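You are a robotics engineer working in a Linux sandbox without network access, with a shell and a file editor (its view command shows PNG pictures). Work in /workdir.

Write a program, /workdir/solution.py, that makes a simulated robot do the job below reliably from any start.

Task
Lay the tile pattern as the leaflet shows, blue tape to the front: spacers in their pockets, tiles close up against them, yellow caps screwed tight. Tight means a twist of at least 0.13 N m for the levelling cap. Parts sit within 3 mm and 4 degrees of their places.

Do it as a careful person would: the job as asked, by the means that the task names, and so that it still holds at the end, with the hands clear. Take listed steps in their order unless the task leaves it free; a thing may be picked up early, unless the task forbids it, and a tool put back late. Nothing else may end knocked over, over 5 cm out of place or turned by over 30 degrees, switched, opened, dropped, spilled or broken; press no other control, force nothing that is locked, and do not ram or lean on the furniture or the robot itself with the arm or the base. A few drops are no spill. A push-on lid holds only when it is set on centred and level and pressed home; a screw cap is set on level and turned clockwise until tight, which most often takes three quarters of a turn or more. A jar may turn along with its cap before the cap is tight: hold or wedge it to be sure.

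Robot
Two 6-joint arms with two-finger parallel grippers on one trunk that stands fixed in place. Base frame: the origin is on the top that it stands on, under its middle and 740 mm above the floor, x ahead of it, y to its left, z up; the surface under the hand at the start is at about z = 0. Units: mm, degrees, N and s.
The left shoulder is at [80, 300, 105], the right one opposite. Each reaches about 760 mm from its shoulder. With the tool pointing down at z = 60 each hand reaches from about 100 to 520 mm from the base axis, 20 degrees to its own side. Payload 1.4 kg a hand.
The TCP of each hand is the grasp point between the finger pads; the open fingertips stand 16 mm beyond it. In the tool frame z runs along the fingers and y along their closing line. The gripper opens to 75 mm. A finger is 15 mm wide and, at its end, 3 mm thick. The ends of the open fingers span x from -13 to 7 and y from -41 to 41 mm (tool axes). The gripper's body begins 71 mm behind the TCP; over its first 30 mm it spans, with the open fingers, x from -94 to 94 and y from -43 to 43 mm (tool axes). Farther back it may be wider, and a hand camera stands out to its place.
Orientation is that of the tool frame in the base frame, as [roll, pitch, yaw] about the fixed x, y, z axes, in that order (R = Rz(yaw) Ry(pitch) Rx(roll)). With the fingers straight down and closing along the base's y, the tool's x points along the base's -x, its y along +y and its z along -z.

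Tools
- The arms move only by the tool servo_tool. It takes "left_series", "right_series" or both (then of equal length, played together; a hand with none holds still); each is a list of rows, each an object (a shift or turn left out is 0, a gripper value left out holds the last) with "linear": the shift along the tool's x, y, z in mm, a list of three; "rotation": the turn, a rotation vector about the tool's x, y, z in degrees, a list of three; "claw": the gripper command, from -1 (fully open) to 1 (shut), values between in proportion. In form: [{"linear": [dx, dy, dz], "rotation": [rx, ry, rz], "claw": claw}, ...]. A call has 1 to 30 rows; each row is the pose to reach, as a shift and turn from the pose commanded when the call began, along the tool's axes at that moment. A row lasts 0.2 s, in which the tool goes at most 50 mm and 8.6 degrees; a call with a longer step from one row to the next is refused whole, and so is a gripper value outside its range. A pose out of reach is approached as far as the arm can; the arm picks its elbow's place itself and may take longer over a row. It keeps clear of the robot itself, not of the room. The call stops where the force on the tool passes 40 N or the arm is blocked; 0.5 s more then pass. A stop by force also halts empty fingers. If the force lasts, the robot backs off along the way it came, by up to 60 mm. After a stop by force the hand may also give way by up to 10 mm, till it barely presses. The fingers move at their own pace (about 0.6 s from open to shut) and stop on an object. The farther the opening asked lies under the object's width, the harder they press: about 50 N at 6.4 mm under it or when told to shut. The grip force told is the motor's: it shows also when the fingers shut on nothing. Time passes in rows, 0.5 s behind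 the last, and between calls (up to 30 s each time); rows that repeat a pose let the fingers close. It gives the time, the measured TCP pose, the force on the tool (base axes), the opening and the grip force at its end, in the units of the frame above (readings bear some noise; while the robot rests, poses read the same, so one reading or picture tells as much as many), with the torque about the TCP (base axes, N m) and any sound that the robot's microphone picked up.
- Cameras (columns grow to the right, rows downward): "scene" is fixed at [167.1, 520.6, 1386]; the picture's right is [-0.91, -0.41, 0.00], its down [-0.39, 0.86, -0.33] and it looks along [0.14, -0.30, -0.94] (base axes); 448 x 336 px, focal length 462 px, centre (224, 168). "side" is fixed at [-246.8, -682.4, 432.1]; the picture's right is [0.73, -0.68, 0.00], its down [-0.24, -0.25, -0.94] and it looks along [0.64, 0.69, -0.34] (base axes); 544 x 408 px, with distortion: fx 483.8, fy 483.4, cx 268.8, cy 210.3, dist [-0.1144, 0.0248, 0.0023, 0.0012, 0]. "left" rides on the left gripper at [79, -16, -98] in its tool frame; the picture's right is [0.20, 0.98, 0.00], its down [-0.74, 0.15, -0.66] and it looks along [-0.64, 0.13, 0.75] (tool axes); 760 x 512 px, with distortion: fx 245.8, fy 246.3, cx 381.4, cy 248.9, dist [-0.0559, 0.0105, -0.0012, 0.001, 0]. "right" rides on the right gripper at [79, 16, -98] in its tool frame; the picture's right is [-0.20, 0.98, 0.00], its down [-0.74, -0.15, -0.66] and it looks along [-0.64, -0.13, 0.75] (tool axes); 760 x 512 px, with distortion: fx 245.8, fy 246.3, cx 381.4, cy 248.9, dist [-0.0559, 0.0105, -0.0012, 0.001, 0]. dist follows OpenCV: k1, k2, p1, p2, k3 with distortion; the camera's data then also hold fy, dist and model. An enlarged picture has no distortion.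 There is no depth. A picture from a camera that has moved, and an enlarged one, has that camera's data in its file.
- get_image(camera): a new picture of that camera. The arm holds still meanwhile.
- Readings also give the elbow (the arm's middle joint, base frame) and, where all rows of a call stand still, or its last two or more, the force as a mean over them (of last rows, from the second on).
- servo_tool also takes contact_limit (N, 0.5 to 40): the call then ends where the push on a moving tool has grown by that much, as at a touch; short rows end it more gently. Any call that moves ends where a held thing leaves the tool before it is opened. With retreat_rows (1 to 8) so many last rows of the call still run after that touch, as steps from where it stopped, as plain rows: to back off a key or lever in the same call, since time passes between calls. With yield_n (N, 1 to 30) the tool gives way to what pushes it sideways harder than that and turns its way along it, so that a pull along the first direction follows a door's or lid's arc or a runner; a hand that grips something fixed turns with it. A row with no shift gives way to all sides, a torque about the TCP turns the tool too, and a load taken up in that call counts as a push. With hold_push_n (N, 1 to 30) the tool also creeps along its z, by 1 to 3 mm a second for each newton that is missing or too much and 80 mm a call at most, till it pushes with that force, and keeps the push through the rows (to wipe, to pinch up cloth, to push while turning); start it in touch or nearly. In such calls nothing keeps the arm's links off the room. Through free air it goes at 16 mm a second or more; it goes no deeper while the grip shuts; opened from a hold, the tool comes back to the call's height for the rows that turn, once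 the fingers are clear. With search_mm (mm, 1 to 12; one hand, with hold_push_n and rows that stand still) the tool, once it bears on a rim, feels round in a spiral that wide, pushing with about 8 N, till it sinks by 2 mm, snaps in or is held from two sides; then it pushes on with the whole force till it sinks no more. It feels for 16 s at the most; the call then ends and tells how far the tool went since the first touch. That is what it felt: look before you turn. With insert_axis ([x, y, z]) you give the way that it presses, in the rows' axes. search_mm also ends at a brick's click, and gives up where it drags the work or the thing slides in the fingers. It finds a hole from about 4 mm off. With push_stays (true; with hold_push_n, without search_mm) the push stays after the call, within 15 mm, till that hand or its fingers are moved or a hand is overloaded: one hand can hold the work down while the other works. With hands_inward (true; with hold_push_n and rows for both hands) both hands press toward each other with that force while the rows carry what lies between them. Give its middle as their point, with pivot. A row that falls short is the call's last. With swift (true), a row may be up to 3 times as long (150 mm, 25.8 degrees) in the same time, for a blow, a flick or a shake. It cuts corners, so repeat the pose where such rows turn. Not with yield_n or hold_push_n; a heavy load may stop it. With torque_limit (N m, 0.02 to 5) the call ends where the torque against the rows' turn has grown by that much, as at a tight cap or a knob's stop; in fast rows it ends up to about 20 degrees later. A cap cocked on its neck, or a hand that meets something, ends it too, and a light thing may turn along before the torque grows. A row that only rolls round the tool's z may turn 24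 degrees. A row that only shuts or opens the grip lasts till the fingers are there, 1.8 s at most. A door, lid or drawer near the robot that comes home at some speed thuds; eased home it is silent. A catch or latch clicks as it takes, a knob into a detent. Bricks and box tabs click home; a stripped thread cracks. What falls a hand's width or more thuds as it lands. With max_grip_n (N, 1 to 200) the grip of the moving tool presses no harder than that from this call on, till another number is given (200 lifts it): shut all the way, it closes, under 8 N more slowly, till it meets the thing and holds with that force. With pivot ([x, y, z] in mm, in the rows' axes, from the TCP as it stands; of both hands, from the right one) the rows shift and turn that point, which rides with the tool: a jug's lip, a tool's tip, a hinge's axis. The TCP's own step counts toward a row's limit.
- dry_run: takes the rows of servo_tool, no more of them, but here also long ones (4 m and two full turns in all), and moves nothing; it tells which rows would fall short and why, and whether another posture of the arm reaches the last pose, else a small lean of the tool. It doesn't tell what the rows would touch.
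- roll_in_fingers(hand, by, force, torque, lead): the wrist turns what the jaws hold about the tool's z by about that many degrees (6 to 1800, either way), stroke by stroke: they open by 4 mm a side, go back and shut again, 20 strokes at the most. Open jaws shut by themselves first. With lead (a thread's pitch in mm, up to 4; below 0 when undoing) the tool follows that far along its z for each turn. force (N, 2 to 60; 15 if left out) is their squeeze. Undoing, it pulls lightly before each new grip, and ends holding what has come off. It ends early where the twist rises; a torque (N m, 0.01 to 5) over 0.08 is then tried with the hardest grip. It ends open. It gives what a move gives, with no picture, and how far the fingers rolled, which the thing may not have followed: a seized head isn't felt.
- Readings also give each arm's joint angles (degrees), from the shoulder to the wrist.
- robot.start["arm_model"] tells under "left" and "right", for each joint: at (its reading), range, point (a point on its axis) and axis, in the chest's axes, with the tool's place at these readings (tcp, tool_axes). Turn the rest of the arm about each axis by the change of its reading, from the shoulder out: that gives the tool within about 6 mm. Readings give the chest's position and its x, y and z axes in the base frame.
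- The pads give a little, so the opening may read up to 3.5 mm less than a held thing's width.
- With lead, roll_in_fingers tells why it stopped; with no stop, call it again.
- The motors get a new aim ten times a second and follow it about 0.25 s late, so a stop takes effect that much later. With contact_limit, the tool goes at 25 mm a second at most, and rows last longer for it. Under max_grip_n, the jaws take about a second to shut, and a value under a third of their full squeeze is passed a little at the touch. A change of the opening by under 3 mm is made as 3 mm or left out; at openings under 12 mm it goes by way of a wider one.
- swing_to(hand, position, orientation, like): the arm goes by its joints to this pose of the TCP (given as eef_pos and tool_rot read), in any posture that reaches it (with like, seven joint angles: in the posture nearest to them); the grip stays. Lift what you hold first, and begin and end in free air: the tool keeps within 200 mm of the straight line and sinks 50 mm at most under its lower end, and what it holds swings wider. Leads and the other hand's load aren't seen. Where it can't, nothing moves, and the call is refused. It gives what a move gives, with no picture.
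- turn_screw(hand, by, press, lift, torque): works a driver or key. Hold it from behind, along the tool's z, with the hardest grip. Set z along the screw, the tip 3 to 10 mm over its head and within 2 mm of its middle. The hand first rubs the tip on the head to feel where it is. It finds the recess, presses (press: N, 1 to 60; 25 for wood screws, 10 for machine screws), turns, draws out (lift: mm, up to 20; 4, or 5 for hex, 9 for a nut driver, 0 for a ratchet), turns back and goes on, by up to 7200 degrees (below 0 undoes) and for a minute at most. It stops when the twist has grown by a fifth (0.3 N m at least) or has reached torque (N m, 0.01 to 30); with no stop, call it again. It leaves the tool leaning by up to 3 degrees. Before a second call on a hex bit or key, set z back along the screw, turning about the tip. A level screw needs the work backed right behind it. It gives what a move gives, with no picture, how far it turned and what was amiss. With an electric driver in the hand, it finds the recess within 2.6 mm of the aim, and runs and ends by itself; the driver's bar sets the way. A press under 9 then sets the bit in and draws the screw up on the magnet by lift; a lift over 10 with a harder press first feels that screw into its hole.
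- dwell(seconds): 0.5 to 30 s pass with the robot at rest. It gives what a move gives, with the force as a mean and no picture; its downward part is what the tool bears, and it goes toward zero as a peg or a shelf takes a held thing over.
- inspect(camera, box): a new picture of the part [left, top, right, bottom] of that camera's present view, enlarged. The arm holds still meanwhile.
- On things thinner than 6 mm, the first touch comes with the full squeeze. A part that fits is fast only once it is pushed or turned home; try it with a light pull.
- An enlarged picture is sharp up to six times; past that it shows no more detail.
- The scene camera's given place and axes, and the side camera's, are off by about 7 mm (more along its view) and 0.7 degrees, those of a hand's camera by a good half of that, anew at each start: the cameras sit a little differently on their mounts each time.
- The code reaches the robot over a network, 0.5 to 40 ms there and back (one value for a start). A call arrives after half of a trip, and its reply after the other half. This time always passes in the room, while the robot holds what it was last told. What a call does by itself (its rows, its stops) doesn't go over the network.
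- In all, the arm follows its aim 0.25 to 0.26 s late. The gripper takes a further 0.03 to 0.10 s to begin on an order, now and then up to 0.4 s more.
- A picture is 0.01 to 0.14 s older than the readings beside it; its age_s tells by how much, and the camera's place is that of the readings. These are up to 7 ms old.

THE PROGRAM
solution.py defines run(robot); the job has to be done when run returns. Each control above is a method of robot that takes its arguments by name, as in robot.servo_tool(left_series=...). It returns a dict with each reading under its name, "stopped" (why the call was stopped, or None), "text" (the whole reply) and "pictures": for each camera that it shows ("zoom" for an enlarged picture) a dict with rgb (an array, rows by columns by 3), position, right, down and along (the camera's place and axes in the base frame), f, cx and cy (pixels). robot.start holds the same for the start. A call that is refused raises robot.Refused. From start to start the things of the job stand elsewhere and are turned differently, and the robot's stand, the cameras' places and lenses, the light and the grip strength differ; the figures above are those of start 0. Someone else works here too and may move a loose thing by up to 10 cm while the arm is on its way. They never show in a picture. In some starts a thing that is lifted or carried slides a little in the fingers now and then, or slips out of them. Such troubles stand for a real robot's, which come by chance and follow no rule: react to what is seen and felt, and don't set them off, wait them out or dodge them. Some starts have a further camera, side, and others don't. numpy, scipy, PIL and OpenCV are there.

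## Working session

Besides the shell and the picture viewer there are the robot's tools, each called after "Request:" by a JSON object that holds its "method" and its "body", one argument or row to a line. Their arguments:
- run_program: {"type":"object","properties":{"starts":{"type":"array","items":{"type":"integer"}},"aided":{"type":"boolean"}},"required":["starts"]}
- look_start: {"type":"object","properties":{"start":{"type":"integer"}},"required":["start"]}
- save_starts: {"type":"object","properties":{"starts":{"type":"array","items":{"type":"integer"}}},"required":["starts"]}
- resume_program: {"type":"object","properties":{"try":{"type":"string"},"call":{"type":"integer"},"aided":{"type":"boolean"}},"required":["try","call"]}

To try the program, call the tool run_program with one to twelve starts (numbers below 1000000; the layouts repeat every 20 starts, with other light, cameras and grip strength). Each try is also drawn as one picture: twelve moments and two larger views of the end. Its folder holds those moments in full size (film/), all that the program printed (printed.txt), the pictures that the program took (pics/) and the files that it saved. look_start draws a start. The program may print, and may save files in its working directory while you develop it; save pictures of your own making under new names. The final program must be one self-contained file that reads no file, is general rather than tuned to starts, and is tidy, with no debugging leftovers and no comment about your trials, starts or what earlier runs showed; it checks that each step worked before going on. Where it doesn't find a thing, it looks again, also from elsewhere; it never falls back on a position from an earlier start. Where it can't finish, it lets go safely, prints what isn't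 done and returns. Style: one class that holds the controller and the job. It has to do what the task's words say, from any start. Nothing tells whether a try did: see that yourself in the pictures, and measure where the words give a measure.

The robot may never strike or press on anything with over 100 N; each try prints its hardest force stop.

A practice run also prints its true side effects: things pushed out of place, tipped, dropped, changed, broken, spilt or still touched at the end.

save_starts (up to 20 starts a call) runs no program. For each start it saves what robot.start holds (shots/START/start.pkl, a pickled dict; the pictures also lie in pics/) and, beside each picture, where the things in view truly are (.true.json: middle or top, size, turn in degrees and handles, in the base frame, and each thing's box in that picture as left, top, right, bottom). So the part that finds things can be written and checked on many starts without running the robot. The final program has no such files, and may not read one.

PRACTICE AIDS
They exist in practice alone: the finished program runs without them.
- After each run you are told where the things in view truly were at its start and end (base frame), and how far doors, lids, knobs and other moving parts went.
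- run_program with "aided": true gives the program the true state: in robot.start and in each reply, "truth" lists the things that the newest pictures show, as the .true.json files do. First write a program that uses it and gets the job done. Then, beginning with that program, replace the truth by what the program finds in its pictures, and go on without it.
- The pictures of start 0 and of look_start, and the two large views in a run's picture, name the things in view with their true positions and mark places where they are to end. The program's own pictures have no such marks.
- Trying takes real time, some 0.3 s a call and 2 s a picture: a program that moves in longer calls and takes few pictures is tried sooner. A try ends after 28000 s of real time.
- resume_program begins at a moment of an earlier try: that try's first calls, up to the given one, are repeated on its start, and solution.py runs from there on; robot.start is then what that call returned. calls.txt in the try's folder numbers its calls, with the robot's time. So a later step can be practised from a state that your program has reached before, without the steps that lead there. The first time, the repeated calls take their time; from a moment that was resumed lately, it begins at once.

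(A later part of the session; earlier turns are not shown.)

```bash
cd /workdir && cat src/h_work.py
```

```text
    # Taking and setting down

    def take(self, part, route):
        """Grips a part after a close look at it."""
        arm, kind = route.arm, part.kind
        self.travel(arm, frame(z=HEIGHT[kind] - GRIP[kind].tips + 22) @ part.pose @ route.grip, opening=route.opening)
        view = self.look_closely(arm, kind, part.pose, margin=16)
        if not self.sight_part([view], part, *((9, 4) if tilt_of(part.pose) > 5 else (14, 1))):
            self.forget(part)
            raise RuntimeError(f"the {kind} is not where it was")
        self.confirm_colour(view, part)
        self.aim(arm, part.pose @ route.grip, 2)
        self.set_fingers(arm, 0, max_grip_n=200)
        if not self.holds(arm, part):
            self.forget(part)
            raise RuntimeError(f"the fingers missed the {kind}")
        in_hand = inv(self.hand(arm)) @ part.pose
        part.in_hand = frame(y=-apply(in_hand, [0, 0, GRIP[kind].tips])[1]) @ in_hand
        arm.held, arm.taken_at = part, Record(hand=self.hand(arm), pose=self.hand(arm) @ part.in_hand)

    def holds(self, arm, part):
        return -5 < self.opening(arm) - GRIP[part.kind].width < 3

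    def sight_both(self, arm, place):
        """Sees the held part and the board; gives the hand's pose that has the part at the place."""
        part = arm.held
        if not self.holds(arm, part):
            raise RuntimeError(f"the {part.kind} has slipped out of the fingers")
        part.pose = self.hand(arm) @ part.in_hand
        views = [self.look(arm), self.look_closely(arm, part.kind, part.pose, self.board @ place)]
        self.sight_board(views)
        self.sight_held(arm, views[1:])
        return self.board @ place @ inv(part.in_hand)

    def lower(self, arm, place, top, bottom, allowed):
        """Taps the held part down from top to bottom over a place, till the hand gets within allowed of the bottom."""
        part, bias = arm.held, np.zeros(2)
        for attempt in range(12):
            goal = self.sight_both(arm, place) if attempt % 3 == 2 else self.board @ place @ inv(part.in_hand)
            self.move(arm, frame(*bias, top) @ goal, frame(*bias, top) @ goal, frame(*bias, bottom) @ goal, step=5)
            landed = (self.hand(arm) @ part.in_hand - self.board @ place)[:3, 3]
            if landed[2] < bottom + allowed:
                return
            bias = np.clip(bias - 0.5 * landed[:2], -3, 3)
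            self.move(arm, frame(z=top - landed[2]) @ levelled(self.hand(arm) @ part.in_hand) @ inv(part.in_hand))
        raise RuntimeError(f"the {part.kind} does not go down")

    def set_down(self, arm, place, rise, press):
        """Lowers the held part from that height into a place on the board, aiming press beyond it, and lets go once it is down."""
        part = arm.held
        approach = OVER_STEMS if part.kind == "tile" else rise
        self.travel(arm, frame(z=approach + 5) @ levelled(self.board, self.level) @ place @ inv(part.in_hand))
        if approach > rise:
            goal = self.sight_both(arm, place)
            self.move(arm, frame(z=approach + 5) @ goal, frame(z=rise + 5) @ goal)
        self.aim(arm, frame(z=rise) @ self.sight_both(arm, place), 1.6)
        if rise > 20:
            self.lower(arm, place, rise, rise - 11, 4.5)
            rise = min(rise - 11, 13)
        tips_below = max(-apply(inv(part.in_hand), [7, 0, FINGERTIP])[2], 0)
        self.lower(arm, place, rise, tips_below - press, press + 2.4)
        self.let_go(arm)
        self.check(arm, part, place[2, 3])

    def let_go(self, arm):
        """Opens the fingers and lifts them clear."""
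        part, kind = arm.held, arm.held.kind
        part.pose = self.hand(arm) @ part.in_hand
        self.set_fingers(arm, GRIP[kind].loose)
        arm.held = part.in_hand = None
        self.lift(arm, HEIGHT[kind] - GRIP[kind].tips + 22)

    def lift(self, arm, height):
        self.move(arm, frame(z=height) @ true_chain(arm, arm.goal[None])[0][0])

    def check(self, arm, part, level):
        """Measures where a part lies on the board, at about this level; looks again from higher up if need be."""
        for reach, tilt in ((6, 3), (14, 6)):
            views = [self.look(arm), self.look_closely(arm, part.kind, part.pose, margin=reach + 2)]
            self.sight_board(views, part)
            lies_flat = part.kind == "tile" and self.sight_part(views[1:], part, reach, 0.15, level)
            if lies_flat or self.sight_part(views[1:], part, reach, tilt):
                return
            self.lift(arm, 20)
        if not part.slot:
            self.forget(part)
        raise RuntimeError(f"the {part.kind} is not where it was set down")

    def offset(self, part, place):
        """A part's shift from a place, its turn from it and its tilt."""
        pose = inv(self.board @ place) @ part.pose
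        return pose[:3, 3], wrap(yaw_of(pose), 360 / GRIP[part.kind].alike) * (part.kind != "cap"), tilt_of(pose)

    def sits(self, part, place, slack=0):
        shift, turn, tilt = self.offset(part, place)
        return norm(shift[:2]) < 2.4 + slack and shift[2] < 2.2 and abs(turn) < 3.2 + slack and tilt < 3.5 + slack

    # Pushing and screwing home

    def gap_of(self, slot):
        """How far a tile of an outer row lies out from its home, and how much that grows with each mm along it."""
        shift, turn, _ = self.offset(slot.part, slot.home)
        return np.sign(slot.home[1, 3]) * np.array([shift[1], np.radians(turn)])

    def lies_close(self, slot, slack=0):
        gap, slope = self.gap_of(slot)
        at_spacers = gap - 45 * slope * np.sign(slot.home[0, 3] or -slope)
        return max(at_spacers - 0.7, gap - 1.1, abs(np.degrees(slope)) - 2) < slack and self.sits(slot.part, slot.home)

    def push_line(self, slot, along, lag):
        """Where the fingertips start, touch, end and draw back to in a push at this point along a tile's outer edge."""
        (gap, slope), side = self.gap_of(slot), np.sign(slot.home[1, 3])
        x, out = self.offset(slot.part, slot.home)[0][0] + along + np.clip(along, -5, 5), gap + slope * along
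        return [self.board @ slot.home @ frame(x, side * (28.6 + y), 1) for y in (out + 5, out + 0.5, -lag, 4 - lag)]

    def push(self, slot, along, lag):
        """Pushes a tile of an outer row with the shut fingers, near this point along its edge, aiming lag beyond its home."""
        part = slot.part
        for along in (along, along / 3, 0):
            start, _, end, _ = self.push_line(slot, along, lag)
            arm, grip = self.handiest(part, grips_on("tile"), 0, (start, 8), (end, 0))
            if arm:
                break
        else:
            raise RuntimeError("the tile can't be pushed")
        above = frame(z=26) @ start @ grip
        if arm is not self.active or norm(untwist(inv(above) @ self.hand(arm)) / [1, 1, 1, 0.3, 0.3, 0.3]) > 90:
            self.travel(arm, above, opening=0)
            self.check(arm, part, 0)
        start, touch, end, back = (pose @ grip for pose in self.push_line(slot, along, lag))
        self.move(arm, frame(z=26) @ start, opening=0)
        self.aim(arm, start, 1.6)
        self.move(arm, touch, end, end, step=2.5)
        self.move(arm, back, frame(z=26) @ start)
        part.pose = self.board @ slot.home @ frame(*self.offset(part, slot.home)[0][:2] / [1, 3])
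        self.check(arm, part, 0)

    def push_home(self, slot):
        """Pushes a tile of an outer row till it lies against its spacers; if it jams, at the end that lags."""
        lag, last_gap = 1.8 if slot.home[0, 3] else 3.5, np.inf
        for _ in range(6):
            if self.lies_close(slot):
                return
            gap, slope = self.gap_of(slot)
            jammed = gap > last_gap - 0.5 and abs(np.degrees(slope)) > 1
            self.push(slot, PUSH_SPAN * np.sign(slope) if jammed else np.clip(1040 * slope / max(gap, 0.5), -PUSH_SPAN, PUSH_SPAN), lag)
            lag, last_gap = min(lag + 0.8, 4), gap

    def turn_cap(self, stroke, axis, turns, **options):
        """Takes the hand about a cap's axis through these clockwise turns, along the thread; gives the torque on it."""
        poses = [axis @ frame(z=-CAP_PITCH * turn / 360, yaw=-turn) @ stroke.grip for turn in turns]
        self.follow(stroke.arm, self.joints_for(stroke.arm, poses, None, 4), **options)
        return self.reply[stroke.arm.name + "_ft_torque"][2]

    def fasten(self, slot):
        """Screws a cap tight. That rocks its spacer, so the tiles that are still loose are looked over just before it clamps them."""
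        def clamps(cap, tile):
            return norm(cap.home[:2, 3] - tile.home[:2, 3]) < 70

        stroke, tight = self.stroke_for(slot), [cap for cap in self.slots("cap") if cap.done]
        if self.offset(slot.part, slot.home)[0][2] > 1.5:
            self.screw_down(slot, stroke, 3.5)
            self.review_tiles([tile for tile in self.slots("tile") if clamps(slot, tile) and not any(clamps(cap, tile) for cap in tight)])
        self.screw_down(slot, stroke)

    def screw_down(self, slot, stroke, floor=-np.inf):
        """Spins a cap down in long strokes with a light grip, to this height over the tiles or till it can be tightened."""
        cap, arm, heights, stopped = slot.part, stroke.arm, [np.inf], False
        self.travel(arm, frame(z=30) @ self.board @ levelled(inv(self.board) @ cap.pose, yaw=0) @ stroke.grip, opening=GRIP["cap"].loose)
        self.check(arm, cap, None)
        for _ in range(40):
            axis, height = self.board @ levelled(inv(self.board) @ cap.pose, yaw=0), self.offset(cap, slot.home)[0][2]
            if height < floor:
                break
            if norm(self.miss(arm, axis @ stroke.grip)[:3]) > 2.2:
                self.aim(arm, axis @ stroke.grip, 2)
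            if height < 2 and (stopped or height > heights[-1] - 0.4):
                turned = self.tighten(stroke, axis, max(np.median(stroke.drags), 0.03))
                if turned < stroke.sweep:
                    break
            elif len(heights) > 5 and height > heights[-5] - 0.8:
                if height > CAP_SEAT - 1.5:
                    cap.slot = slot.part = None
                raise RuntimeError("the cap does not run down")
            else:
                turned, stopped = self.spin(stroke, axis)
            heights.append(height)
            self.set_fingers(arm, GRIP["cap"].loose)
            back = np.r_[np.arange(turned - 10, 0, -20), 0, 0, 0]
            sunk = frame(z=-min(CAP_PITCH * turned / 360, height))
            stroke.drags.append(-self.turn_cap(stroke, sunk @ axis, back, swift=True))
            cap.pose = sunk @ cap.pose
            if not self.sight_part([self.look_closely(arm, "cap", cap.pose)], cap, 5, 2):
                raise RuntimeError("the cap is not seen on its spacer")
        else:
            raise RuntimeError("the cap does not get tight")
        self.set_fingers(arm, GRIP["cap"].loose)
        self.lift(arm, 30)
        self.check(arm, cap, None)

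    def spin(self, stroke, axis):
        """One stroke with a grip that slips before it does harm; gives how far it went and whether the twist stopped it."""
        self.set_fingers(stroke.arm, 0, max_grip_n=10)
        turns = np.r_[2, 6, 12, 20, np.linspace(32, stroke.sweep, max(stroke.sweep - 10, 0) // 13)]
        try:
            self.turn_cap(stroke, frame(z=-1) @ axis, turns, swift=True, torque_limit=0.15)
        except RuntimeError as stop:
            if "torque" not in str(stop):
                raise
            heading = bearing((axis @ stroke.grip)[:3, 1]) - bearing(self.hand(stroke.arm)[:3, 1])
            return wrap(heading - 90) + 90, True
        return stroke.sweep, False

    def tighten(self, stroke, axis, drag):
        """Turns on degree by degree with a firm grip till the twist, less the wrist's own drag, is enough; gives how far that was."""
        self.set_fingers(stroke.arm, 0, max_grip_n=40)
        turned, twist_felt = 0, 0
        while twist_felt < CAP_TWIST and turned < stroke.sweep:
            turned += 1.2 if twist_felt > 0.04 or turned < 5 else 3
            twist_felt = self.turn_cap(stroke, frame(z=-1) @ axis, [turned] * 4) - drag
            if twist_felt > CAP_TWIST - 0.02:
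                twist_felt = np.mean([self.turn_cap(stroke, frame(z=-1) @ axis, [turned]) for _ in range(4)]) - drag
        return turned

    # The job

    def bring(self, part, slot, route):
        """Carries a part along a route, and sees that it sits at its slot's place, if it has one."""
        self.failed_routes.append(route)
        self.take(part, route)
        self.set_down(route.arm, route.place, route.rise, 4 if slot else 0)
        if slot:
            if not self.sits(part, slot.place, 3 * (slot.place != slot.home).any()):
                raise RuntimeError(f"the {part.kind} does not sit in its place")
            part.slot, slot.part = slot, part
        self.failed_routes = []

    def stand_up(self, part, route):
        """Turns a fallen part upright in the air and lets it go just over a resting place, where it is then looked for."""
        self.failed_routes.append(route)
        self.take(part, route)
        self.travel(route.arm, route.release)
        self.let_go(route.arm)
        self.forget(part, dropped=True)

    def finish(self, slot):
        """Pushes or screws a part home, and sees that it sits there."""
        if slot.kind == "cap":
            self.fasten(slot)
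        elif slot.kind == "tile" and slot.home[1, 3]:
            self.push_home(slot)
        if not self.sits(slot.part, slot.home, 0.4):
            raise RuntimeError(f"the {slot.kind} is not home")
        shift, turn, _ = self.offset(slot.part, slot.home)
        slot.part.pose = self.board @ slot.home @ frame(*shift[:2] / 2, 0, turn / 2)
        slot.done = True

    def review(self, slot, slack):
        """Measures a laid tile anew and pushes it back if it has been nudged; tells whether it had been."""
        part, (u, v) = slot.part, slot.home[:2, 3]
        slot.done = False
        arm, grip = self.handiest(part, grips_on("tile", TILE_SHIFTS), GRIP["tile"].loose, (frame(z=13) @ part.pose, 0))
        if not arm:
            raise RuntimeError("the tile can't be looked at")
        self.travel(arm, frame(z=30) @ part.pose @ grip, opening=GRIP["tile"].loose)
        self.check(arm, part, 0)
        swing = self.offset(part, slot.home)[0][1]
        if v and not self.lies_close(slot, slack):
            self.finish(slot)
        elif u and not v and abs(swing) > 1.8 + slack:
            beside = next(other for other in self.slots("tile") if other.home[0, 3] == u and other.home[1, 3] * swing > 0)
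            self.push(beside, PUSH_SPAN * np.sign(u), 4.5)
        else:
            slot.done = self.sits(part, slot.home, 0.4)
            return False
        return True

    def review_tiles(self, slots):
        """Work on one part may nudge the tiles near it; looks these over till none needs another push."""
        for slack in (0.3, 0.6, 0.9):
            pushed = False
            for slot in sorted(slots, key=lambda slot: slot.home[0, 3]):
                try:
                    pushed |= self.persist(self.review, slot, slack)
                except RuntimeError as reason:
                    print("A tile may not be home:", reason)
            if not pushed:
                return

    def put_back(self, arm):
        """Sets the held part down where it was taken."""
        part, taken = arm.held, arm.taken_at
        self.travel(arm, frame(z=14) @ taken.hand)
        self.move(arm, taken.hand, taken.hand, step=5)
        self.let_go(arm)
        part.pose = taken.pose

    def recover(self):
        """Frees both hands after a setback."""
        for arm in self.arms.values():
            part = arm.held
            if part and self.holds(arm, part):
                self.put_back(arm)
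            elif part:
                part.pose, part.in_hand, arm.held = self.hand(arm) @ part.in_hand, None, None
                self.forget(part, dropped=True)
            elif arm is self.active and 3 < self.opening(arm) < 70:
                self.set_fingers(arm, min(self.opening(arm) + 10, FULL_OPENING))

    def persist(self, action, *arguments):
        """Does an action; after a setback, frees the hands and takes it up again."""
        for attempt in range(8):
            try:
                if attempt:
                    self.recover()
                return action(*arguments)
            except (RuntimeError, self.robot.Refused) as setback:
                reason = setback
                print("Setback:", reason)
        raise RuntimeError(reason)

    def advance(self, step):
        """Does the next thing that one of the leaflet's steps needs."""
        unfinished = [slot for slot in step if slot.part and not slot.done]
        if unfinished:
            return self.finish(unfinished[0])
        self.take_stock(step)
        for part in filter(has_fallen, self.parts):
            route = self.righting(part)
            if route.cost < np.inf:
                return self.stand_up(part, route)
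        return self.bring(*self.next_move(step))

    def do_step(self, step):
        for _ in range(6 * len(step)):
            self.persist(self.advance, step)
            if all(slot.done for slot in step):
                return
        raise RuntimeError(f"the {step[0].kind}s don't get to their places")

    def prepare(self):
        """Finds the board, calibrates both arms on it, and then finds the parts."""
        for arm in self.arms.values():
            self.park(arm)
        if self.board is None:
            self.find_board()
        for arm in self.arms.values():
            if not is_calibrated(arm):
                self.calibrate_arm(arm)
        for side in (-1, 1):
            for x, y in ((130, 260), (130, 410), (30, 410), (-70, 410), (-70, 260), (30, 260)):
                self.survey(self.board[:2, 3] + [x, side * y])

    def withdraw(self):
        self.recover()
        for arm in sorted(self.arms.values(), key=lambda arm: arm is not self.active):
            self.park(arm)

    def work(self):
        """Does the job, and tells what is left undone."""
        try:
            self.persist(self.prepare)
            *laying, capping = self.steps
            for step in laying:
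                self.do_step(step)
            self.review_tiles(self.slots("tile"))
            self.do_step(capping)
        except Exception as reason:
            print("Gave up:", reason)
        try:
            self.persist(self.withdraw)
        except RuntimeError as reason:
            print("The hands may not be clear:", reason)
        left = [f"{slot.sort} at {slot.home[:2, 3]}" for step in self.steps for slot in step if not slot.done]
        print("Not done: " + ", ".join(left) if left else "All parts are home and the caps are tight.")
```

```bash
cd /workdir && cat src/a_head.py src/d_kin.py
```

```text
"""Lays the tile pattern of the leaflet: spacers, three rows of tiles, levelling caps.

Each part is found by fitting its edges to the hand cameras' pictures. The arms are first calibrated
on the backer board; every grip and every placement is then steered by pictures taken close by.
Units are mm and degrees. Poses are 4 x 4 matrices; a part's origin is the middle of its underside,
the board's is the middle of its face, with x along the tape and the tape on the side of -y.
"""
import itertools
from types import SimpleNamespace as Record

import cv2
import numpy as np
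from numpy.linalg import inv, norm
from scipy.linalg import eigh
from scipy.ndimage import gaussian_filter1d
from scipy.optimize import least_squares, linear_sum_assignment
from scipy.spatial import ConvexHull
from scipy.spatial.transform import Rotation

HANDS = ("left", "right")
SIDE = {"left": 1, "right": -1}
DOWN = np.diag([-1.0, 1.0, -1.0, 1.0])

# The kit.
PATTERN = {"middle": ("green", "cream", "red"), "back": ("green", "red", "cream"), "front": ("red", "green", "cream")}
ROW_AT = {"middle": 0, "back": 54, "front": -54}
COLUMN_AT = (-104, 0, 104)
POCKETS = [(u, v) for u in (-52, 52) for v in (-27, 27)]
POCKET_DEPTH = 4
BOARD_THICKNESS = 12
RACK_HEIGHT = 6
HEIGHT = {"spacer": 40, "tile": 9, "cap": 24}
OVER_STEMS = 39
CAP_SEAT = 10.1
CAP_PITCH = 2.5
CAP_TWIST = 0.165
STOCK = {"spacer": 4, "cap": 4, "green": 3, "red": 3, "cream": 3}

# Grips: the width between the fingers, the tips' height over the part's underside, the openings before and after,
# the headings that the hand may have, and how many turns of the part look alike.
GRIP = {"spacer": Record(width=8, tips=22, wide=34, loose=24, headings=np.arange(0, 360, 15), alike=4),
        "tile": Record(width=50, tips=1.5, wide=75, loose=56, headings=np.array([0, 180]), alike=2),
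        "cap": Record(width=25.5, tips=10.5, wide=52, loose=38, headings=np.arange(0, 360, 15), alike=24)}
LEANS = np.array([0, 4, 8, 12, 16, 20])
# How far from its middle a tile may be gripped, and pushed.
TILE_SHIFTS = np.arange(-32, 33, 8)
PUSH_SPAN = 34
# A fallen part is gripped across its waist: how far up its axis that is, and how far the tips reach past the axis.
WAIST = {"spacer": Record(height=26, depth=4), "cap": Record(height=20, depth=8)}

# The arms.
JOINTS = [0, 1, 3, 4, 5, 6]
FRICTION = np.array([0.15, 0.43, 0.25, 0.28, 0.28, 0.25])
BACKLASH = np.array([0.13, 0.05, 0.02, 0.02, 0.05, 0.04])
SWERVE = np.array([0.3, 0, 0, 0, 0.5, 0.5])
MID_POSTURE = np.array([0, 25, 80, 75, 90, 0])
MODEL_SPREAD = np.r_[[3] * 6, [1] * 6, [1.5] * 3, 3, 3, 3, 0.5, 0.5, 0.1, 1, 1, 1, 0.4, 0.4, 0.4]
# A way that costs the arm more than this is so near its limits that the part had better go by a resting place.
AWKWARD = 40
FULL_OPENING = 75
FINGERTIP = 16
# A finger's cross-sections in the tool's frame: z, the x of its far edge, its thickness.
FINGER = np.array([(-75, -70, 29), (-52, -62, 29), (-10, -28, 7.2), (16, -5, 2.7)])
# The postures from which an arm looks at the board: turn, lean, roll, height, distance before the middle.
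POSTURES = [(0, 8, 0, 125, 0), (50, 5, 8, 125, 0), (20, 3, 0, 70, 50), (100, 15, -6, 90, 30), (55, 22, -8, 70, 20),
            (5, 25, 8, 110, 0), (-45, 5, -8, 80, 30), (-95, 10, 5, 100, 20)]


# Poses

def twist(vectors):
    """Poses from rows of a shift and a rotation vector."""
    vectors = np.asarray(vectors, float)
    flat = vectors.reshape(-1, 6)
    poses = np.tile(np.eye(4), (len(flat), 1, 1))
    poses[:, :3, :3] = Rotation.from_rotvec(flat[:, 3:], degrees=True).as_matrix()
    poses[:, :3, 3] = flat[:, :3]
    return poses.reshape(vectors.shape[:-1] + (4, 4))


def untwist(poses):
    return np.concatenate([poses[..., :3, 3], Rotation.from_matrix(poses[..., :3, :3]).as_rotvec(degrees=True)], -1)


def frame(x=0.0, y=0.0, z=0.0, yaw=0.0):
    return twist([x, y, z, 0, 0, yaw])


def pitched(angles):
    return twist(np.multiply.outer(angles, np.eye(6)[4]))


def yawed(angles):
    return twist(np.multiply.outer(angles, np.eye(6)[5]))


def apply(pose, points):
    return np.asarray(points, float) @ pose[:3, :3].T + pose[:3, 3]


def bearing(vector):
    return np.degrees(np.arctan2(vector[..., 1], vector[..., 0]))


def yaw_of(pose):
    return bearing(pose[..., :3, 0])


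def tilt_of(pose):
    return np.degrees(np.arccos(np.clip(pose[..., 2, 2], -1, 1)))


def wrap(angle, period=360):
    return (angle + period / 2) % period - period / 2


def levelled(pose, z=None, yaw=None):
    return frame(*pose[:2, 3], pose[2, 3] if z is None else z, yaw_of(pose) if yaw is None else yaw)


def between(first, second, count):
    """Poses on the straight way from first to second, without the first."""
    return first @ twist(np.linspace(0, 1, count + 1)[1:, None] * untwist(inv(first) @ second))


def grid(*axes):
    return np.stack(np.meshgrid(*axes, indexing="ij"), -1).reshape(-1, len(axes)).astype(float)


def span(half, step):
    return np.arange(-(half // step), half // step + 1) * step


# Kinematics. An arm's model holds its joints' offsets, gains and sag, and the offsets of its foot and its hand.

def make_arm(start, hand):
    given, chest = start["arm_model"][hand], np.array(start["chest position"], float)
    axes = np.array(given["axis"], float)[JOINTS]
    tool = np.eye(4)
    tool[:3, :3] = Rotation.from_matrix(np.array(given["tool_axes"]).T).as_matrix()
    tool[:3, 3] = given["tcp"] + chest
    arm = Record(name=hand, axes=axes / norm(axes, axis=1)[:, None], points=np.array(given["point"])[JOINTS] + chest,
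                 zero=np.array(given["at"])[JOINTS], limits=np.array(given["range"])[JOINTS], tool=tool,
                 model=np.zeros(len(MODEL_SPREAD)), sightings=[], held=None, taken_at=None, sag=np.zeros(6), drive=np.zeros(6),
                 play=np.zeros(6), fingers_found=False, command=tool_reading(start, hand))
    arm.foot = arm.points[0]
    arm.motors = arm.goal = motor_angles(arm, start)
    arm.camera = inv(arm.command) @ camera_pose(start["pictures"][hand])
    arm.lens = make_view(start["pictures"][hand], np.eye(4))
    return arm


def tool_reading(reply, hand):
    pose = np.eye(4)
    pose[:3, :3] = Rotation.from_euler("xyz", reply[hand + "_tool_rot"], degrees=True).as_matrix()
    pose[:3, 3] = reply[hand + "_eef_pos"]
    return pose


def motor_angles(arm, reply):
    """The joint angles, made finer by the reading of the tool's pose."""
    angles = np.array(reply[arm.name + "_joint angles"], float)[JOINTS]
    finer = solve(arm, tool_reading(reply, arm.name)[None], angles, chain)[0][0]
    return np.clip(finer, angles - 0.05, angles + 0.05)


def chain(arm, angles):
    """Tool poses as the motors tell them for rows of joint angles, and their Jacobians."""
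    count = len(angles)
    turns = Rotation.from_rotvec(((angles - arm.zero)[..., None] * arm.axes).reshape(-1, 3), degrees=True)
    steps = np.tile(np.eye(4), (count, 6, 1, 1))
    steps[..., :3, :3] = turns.as_matrix().reshape(count, 6, 3, 3)
    steps[..., :3, 3] = arm.points - np.einsum("njab,jb->nja", steps[..., :3, :3], arm.points)
    for joint in range(1, 6):
        steps[:, joint] = steps[:, joint - 1] @ steps[:, joint]
    poses = steps[:, 5] @ arm.tool
    axes = np.einsum("njab,jb->nja", steps[..., :3, :3], arm.axes)
    points = np.einsum("njab,jb->nja", steps[..., :3, :3], arm.points) + steps[..., :3, 3]
    speeds = np.radians(np.cross(axes, poses[:, None, :3, 3] - points))
    return poses, np.concatenate([speeds, axes], 2).transpose(0, 2, 1)


def true_chain(arm, angles, model=None):
    """The same for the hand as it truly stands."""
    model = arm.model if model is None else model
    bent = angles + model[:6] + model[6:12] * np.radians(angles - MID_POSTURE)
    bent[:, 1:4] += model[12:15] * chain(arm, angles)[1][:, 2, 1:4] / 5
    poses, jacobians = chain(arm, bent)
    foot = frame(*arm.foot)
    return foot @ twist(model[15:21]) @ inv(foot) @ poses @ twist(model[21:27]), jacobians


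def solve(arm, targets, near=None, forward=true_chain):
    """Joint angles for these tool poses, and how many degrees they keep from the joints' limits."""
    if near is None:
        toward = bearing(targets[:, :3, 3] - 44 * targets[:, :3, 0] - 150 * targets[:, :3, 2] - arm.foot)
        heading = bearing(targets[:, :3, 1]) - 90
        near = np.tile(MID_POSTURE, (len(targets), 1)).astype(float)
        near[:, 0] = toward * arm.axes[0, 2]
        near[:, 5] = wrap(heading - toward) * np.sign(arm.axes[5, 2])
    angles = np.array(np.broadcast_to(near, (len(targets), 6)))
    for _ in range(12):
        poses, jacobians = forward(arm, angles)
        turn = Rotation.from_matrix(targets[:, :3, :3] @ poses[:, :3, :3].transpose(0, 2, 1)).as_rotvec(degrees=True)
        error = np.c_[targets[:, :3, 3] - poses[:, :3, 3], turn]
        if np.abs(error).max() < 0.01:
            break
        back = jacobians.transpose(0, 2, 1)
        step = np.linalg.solve(back @ jacobians + 1e-3 * np.eye(6), back @ error[..., None])[..., 0]
        angles += step * np.minimum(1, 25 / (np.abs(step).max(1, keepdims=True) + 1e-9))
    room = np.minimum(angles - arm.limits[:, 0], arm.limits[:, 1] - angles).min(1)
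    return angles, np.where(np.abs(error).max(1) < 0.2, room, -90)


def solve_leaning(arm, targets, near=None):
    """As solve, but a pose too far for the elbow is drawn in, and one too high for the wrist leans out about the tips."""
    targets = targets.copy()
    for _ in range(16):
        angles, room = solve(arm, targets, near)
        inward = arm.foot[:2] - targets[:, :2, 3]
        far = ((angles[:, 2] < 16) | (room == -90)) & (norm(inward, axis=1) > 380)
        if far.any():
            targets[far, :2, 3] += 0.012 * inward[far]
            continue
        excess = angles[:, 3] - (arm.limits[3, 1] - 1.5)
        if excess.max() < 0.3:
            break
        toward = np.radians(angles[:, 0] * arm.axes[0, 2])
        axes = np.c_[np.sin(toward), -np.cos(toward), 0 * toward] * np.clip(0.55 * excess, 0, 15)[:, None]
        tips = targets[:, :3, 3] + FINGERTIP * targets[:, :3, 2]
        targets[:, :3, :3] = Rotation.from_rotvec(axes, degrees=True).as_matrix() @ targets[:, :3, :3]
        targets[:, :3, 3] = tips - FINGERTIP * targets[:, :3, 2]
        near = angles
    return angles, room


def clearance(arm, angles):
    """How far the gripper and its camera keep from the arm's own shoulder."""
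    tools = chain(arm, angles)[0]
    cameras, bodies = (tools @ arm.camera)[:, :3, 3], tools @ [-25, 0, -66, 1]
    for_camera = norm(cameras[:, :2] - arm.foot[:2], axis=1) - np.clip(163 - 0.6 * cameras[:, 2], 40, 95)
    for_body = norm(bodies[:, :2] - arm.foot[:2], axis=1) - np.minimum(156, 139 + 0.32 * np.abs(angles[:, 5])) + 0.17 * bodies[:, 2]
    return np.minimum(for_camera, for_body)


def strain(arm, hands):
    """How near these poses are to the arm's limits: 0 well within them, infinite beyond."""
    angles, room = solve(arm, hands)
    spare, bend = clearance(arm, angles), angles[:, 2] - 25
    cost = 2 * np.maximum(8 - room, 0) + np.maximum(15 - spare, 0) + np.maximum(15 - bend, 0)
    return np.where((room > 1.5) & (spare > 0) & (bend > 0), cost, np.inf)


def is_calibrated(arm):
    return arm.fingers_found and len(arm.sightings) >= 4


def calibrate(arms, board):
    """Fits the arms' models and the level board's pose to the board as the hands saw it; gives that pose."""
    arms = [arm for arm in arms if arm.sightings]
    count = len(MODEL_SPREAD)

    def misfits(values):
        back, parts = inv(frame(*values[:4])), []
        for arm, model in zip(arms, values[4:].reshape(-1, count)):
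            hands = true_chain(arm, np.array([s.angles for s in arm.sightings]), model)[0]
            errors = untwist(back @ hands @ arm.camera @ np.array([s.board for s in arm.sightings]))
            errors = errors / np.array([s.doubt for s in arm.sightings])
            parts.append(errors / (1 + np.square(errors).sum(1, keepdims=True) / 30) ** 0.25)
        anchor = (values[:4] - begin[:4]) / [30, 30, 30, 5]
        return np.r_[np.concatenate(parts).ravel(), (values[4:].reshape(-1, count) / MODEL_SPREAD).ravel(), anchor]

    begin = np.r_[board[:3, 3], yaw_of(board), np.concatenate([arm.model for arm in arms])]
    values = least_squares(misfits, begin, x_scale="jac", max_nfev=25).x
    for arm, model in zip(arms, values[4:].reshape(-1, count)):
        arm.model = model
    return frame(*values[:4])


def leaflet_steps():
    """The leaflet's steps as lists of slots. A slot's part is set down at its place from the height of rise, and ends at home."""
    def slot(kind, sort, home, rise, outward=0, upward=0):
        return Record(kind=kind, sort=sort, home=home, place=frame(0, outward, upward) @ home, rise=rise, part=None, done=False)

    steps = [[slot("spacer", "spacer", frame(u, v, -POCKET_DEPTH), 7) for u, v in POCKETS]]
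    for row, colours in PATTERN.items():
        v = ROW_AT[row]
        steps.append([slot("tile", colour, frame(u, v), 13 if v else OVER_STEMS, 5 * np.sign(v)) for u, colour in zip(COLUMN_AT, colours)])
    return steps + [[slot("cap", "cap", frame(u, v, HEIGHT["tile"]), 21, upward=CAP_SEAT) for u, v in POCKETS]]
```

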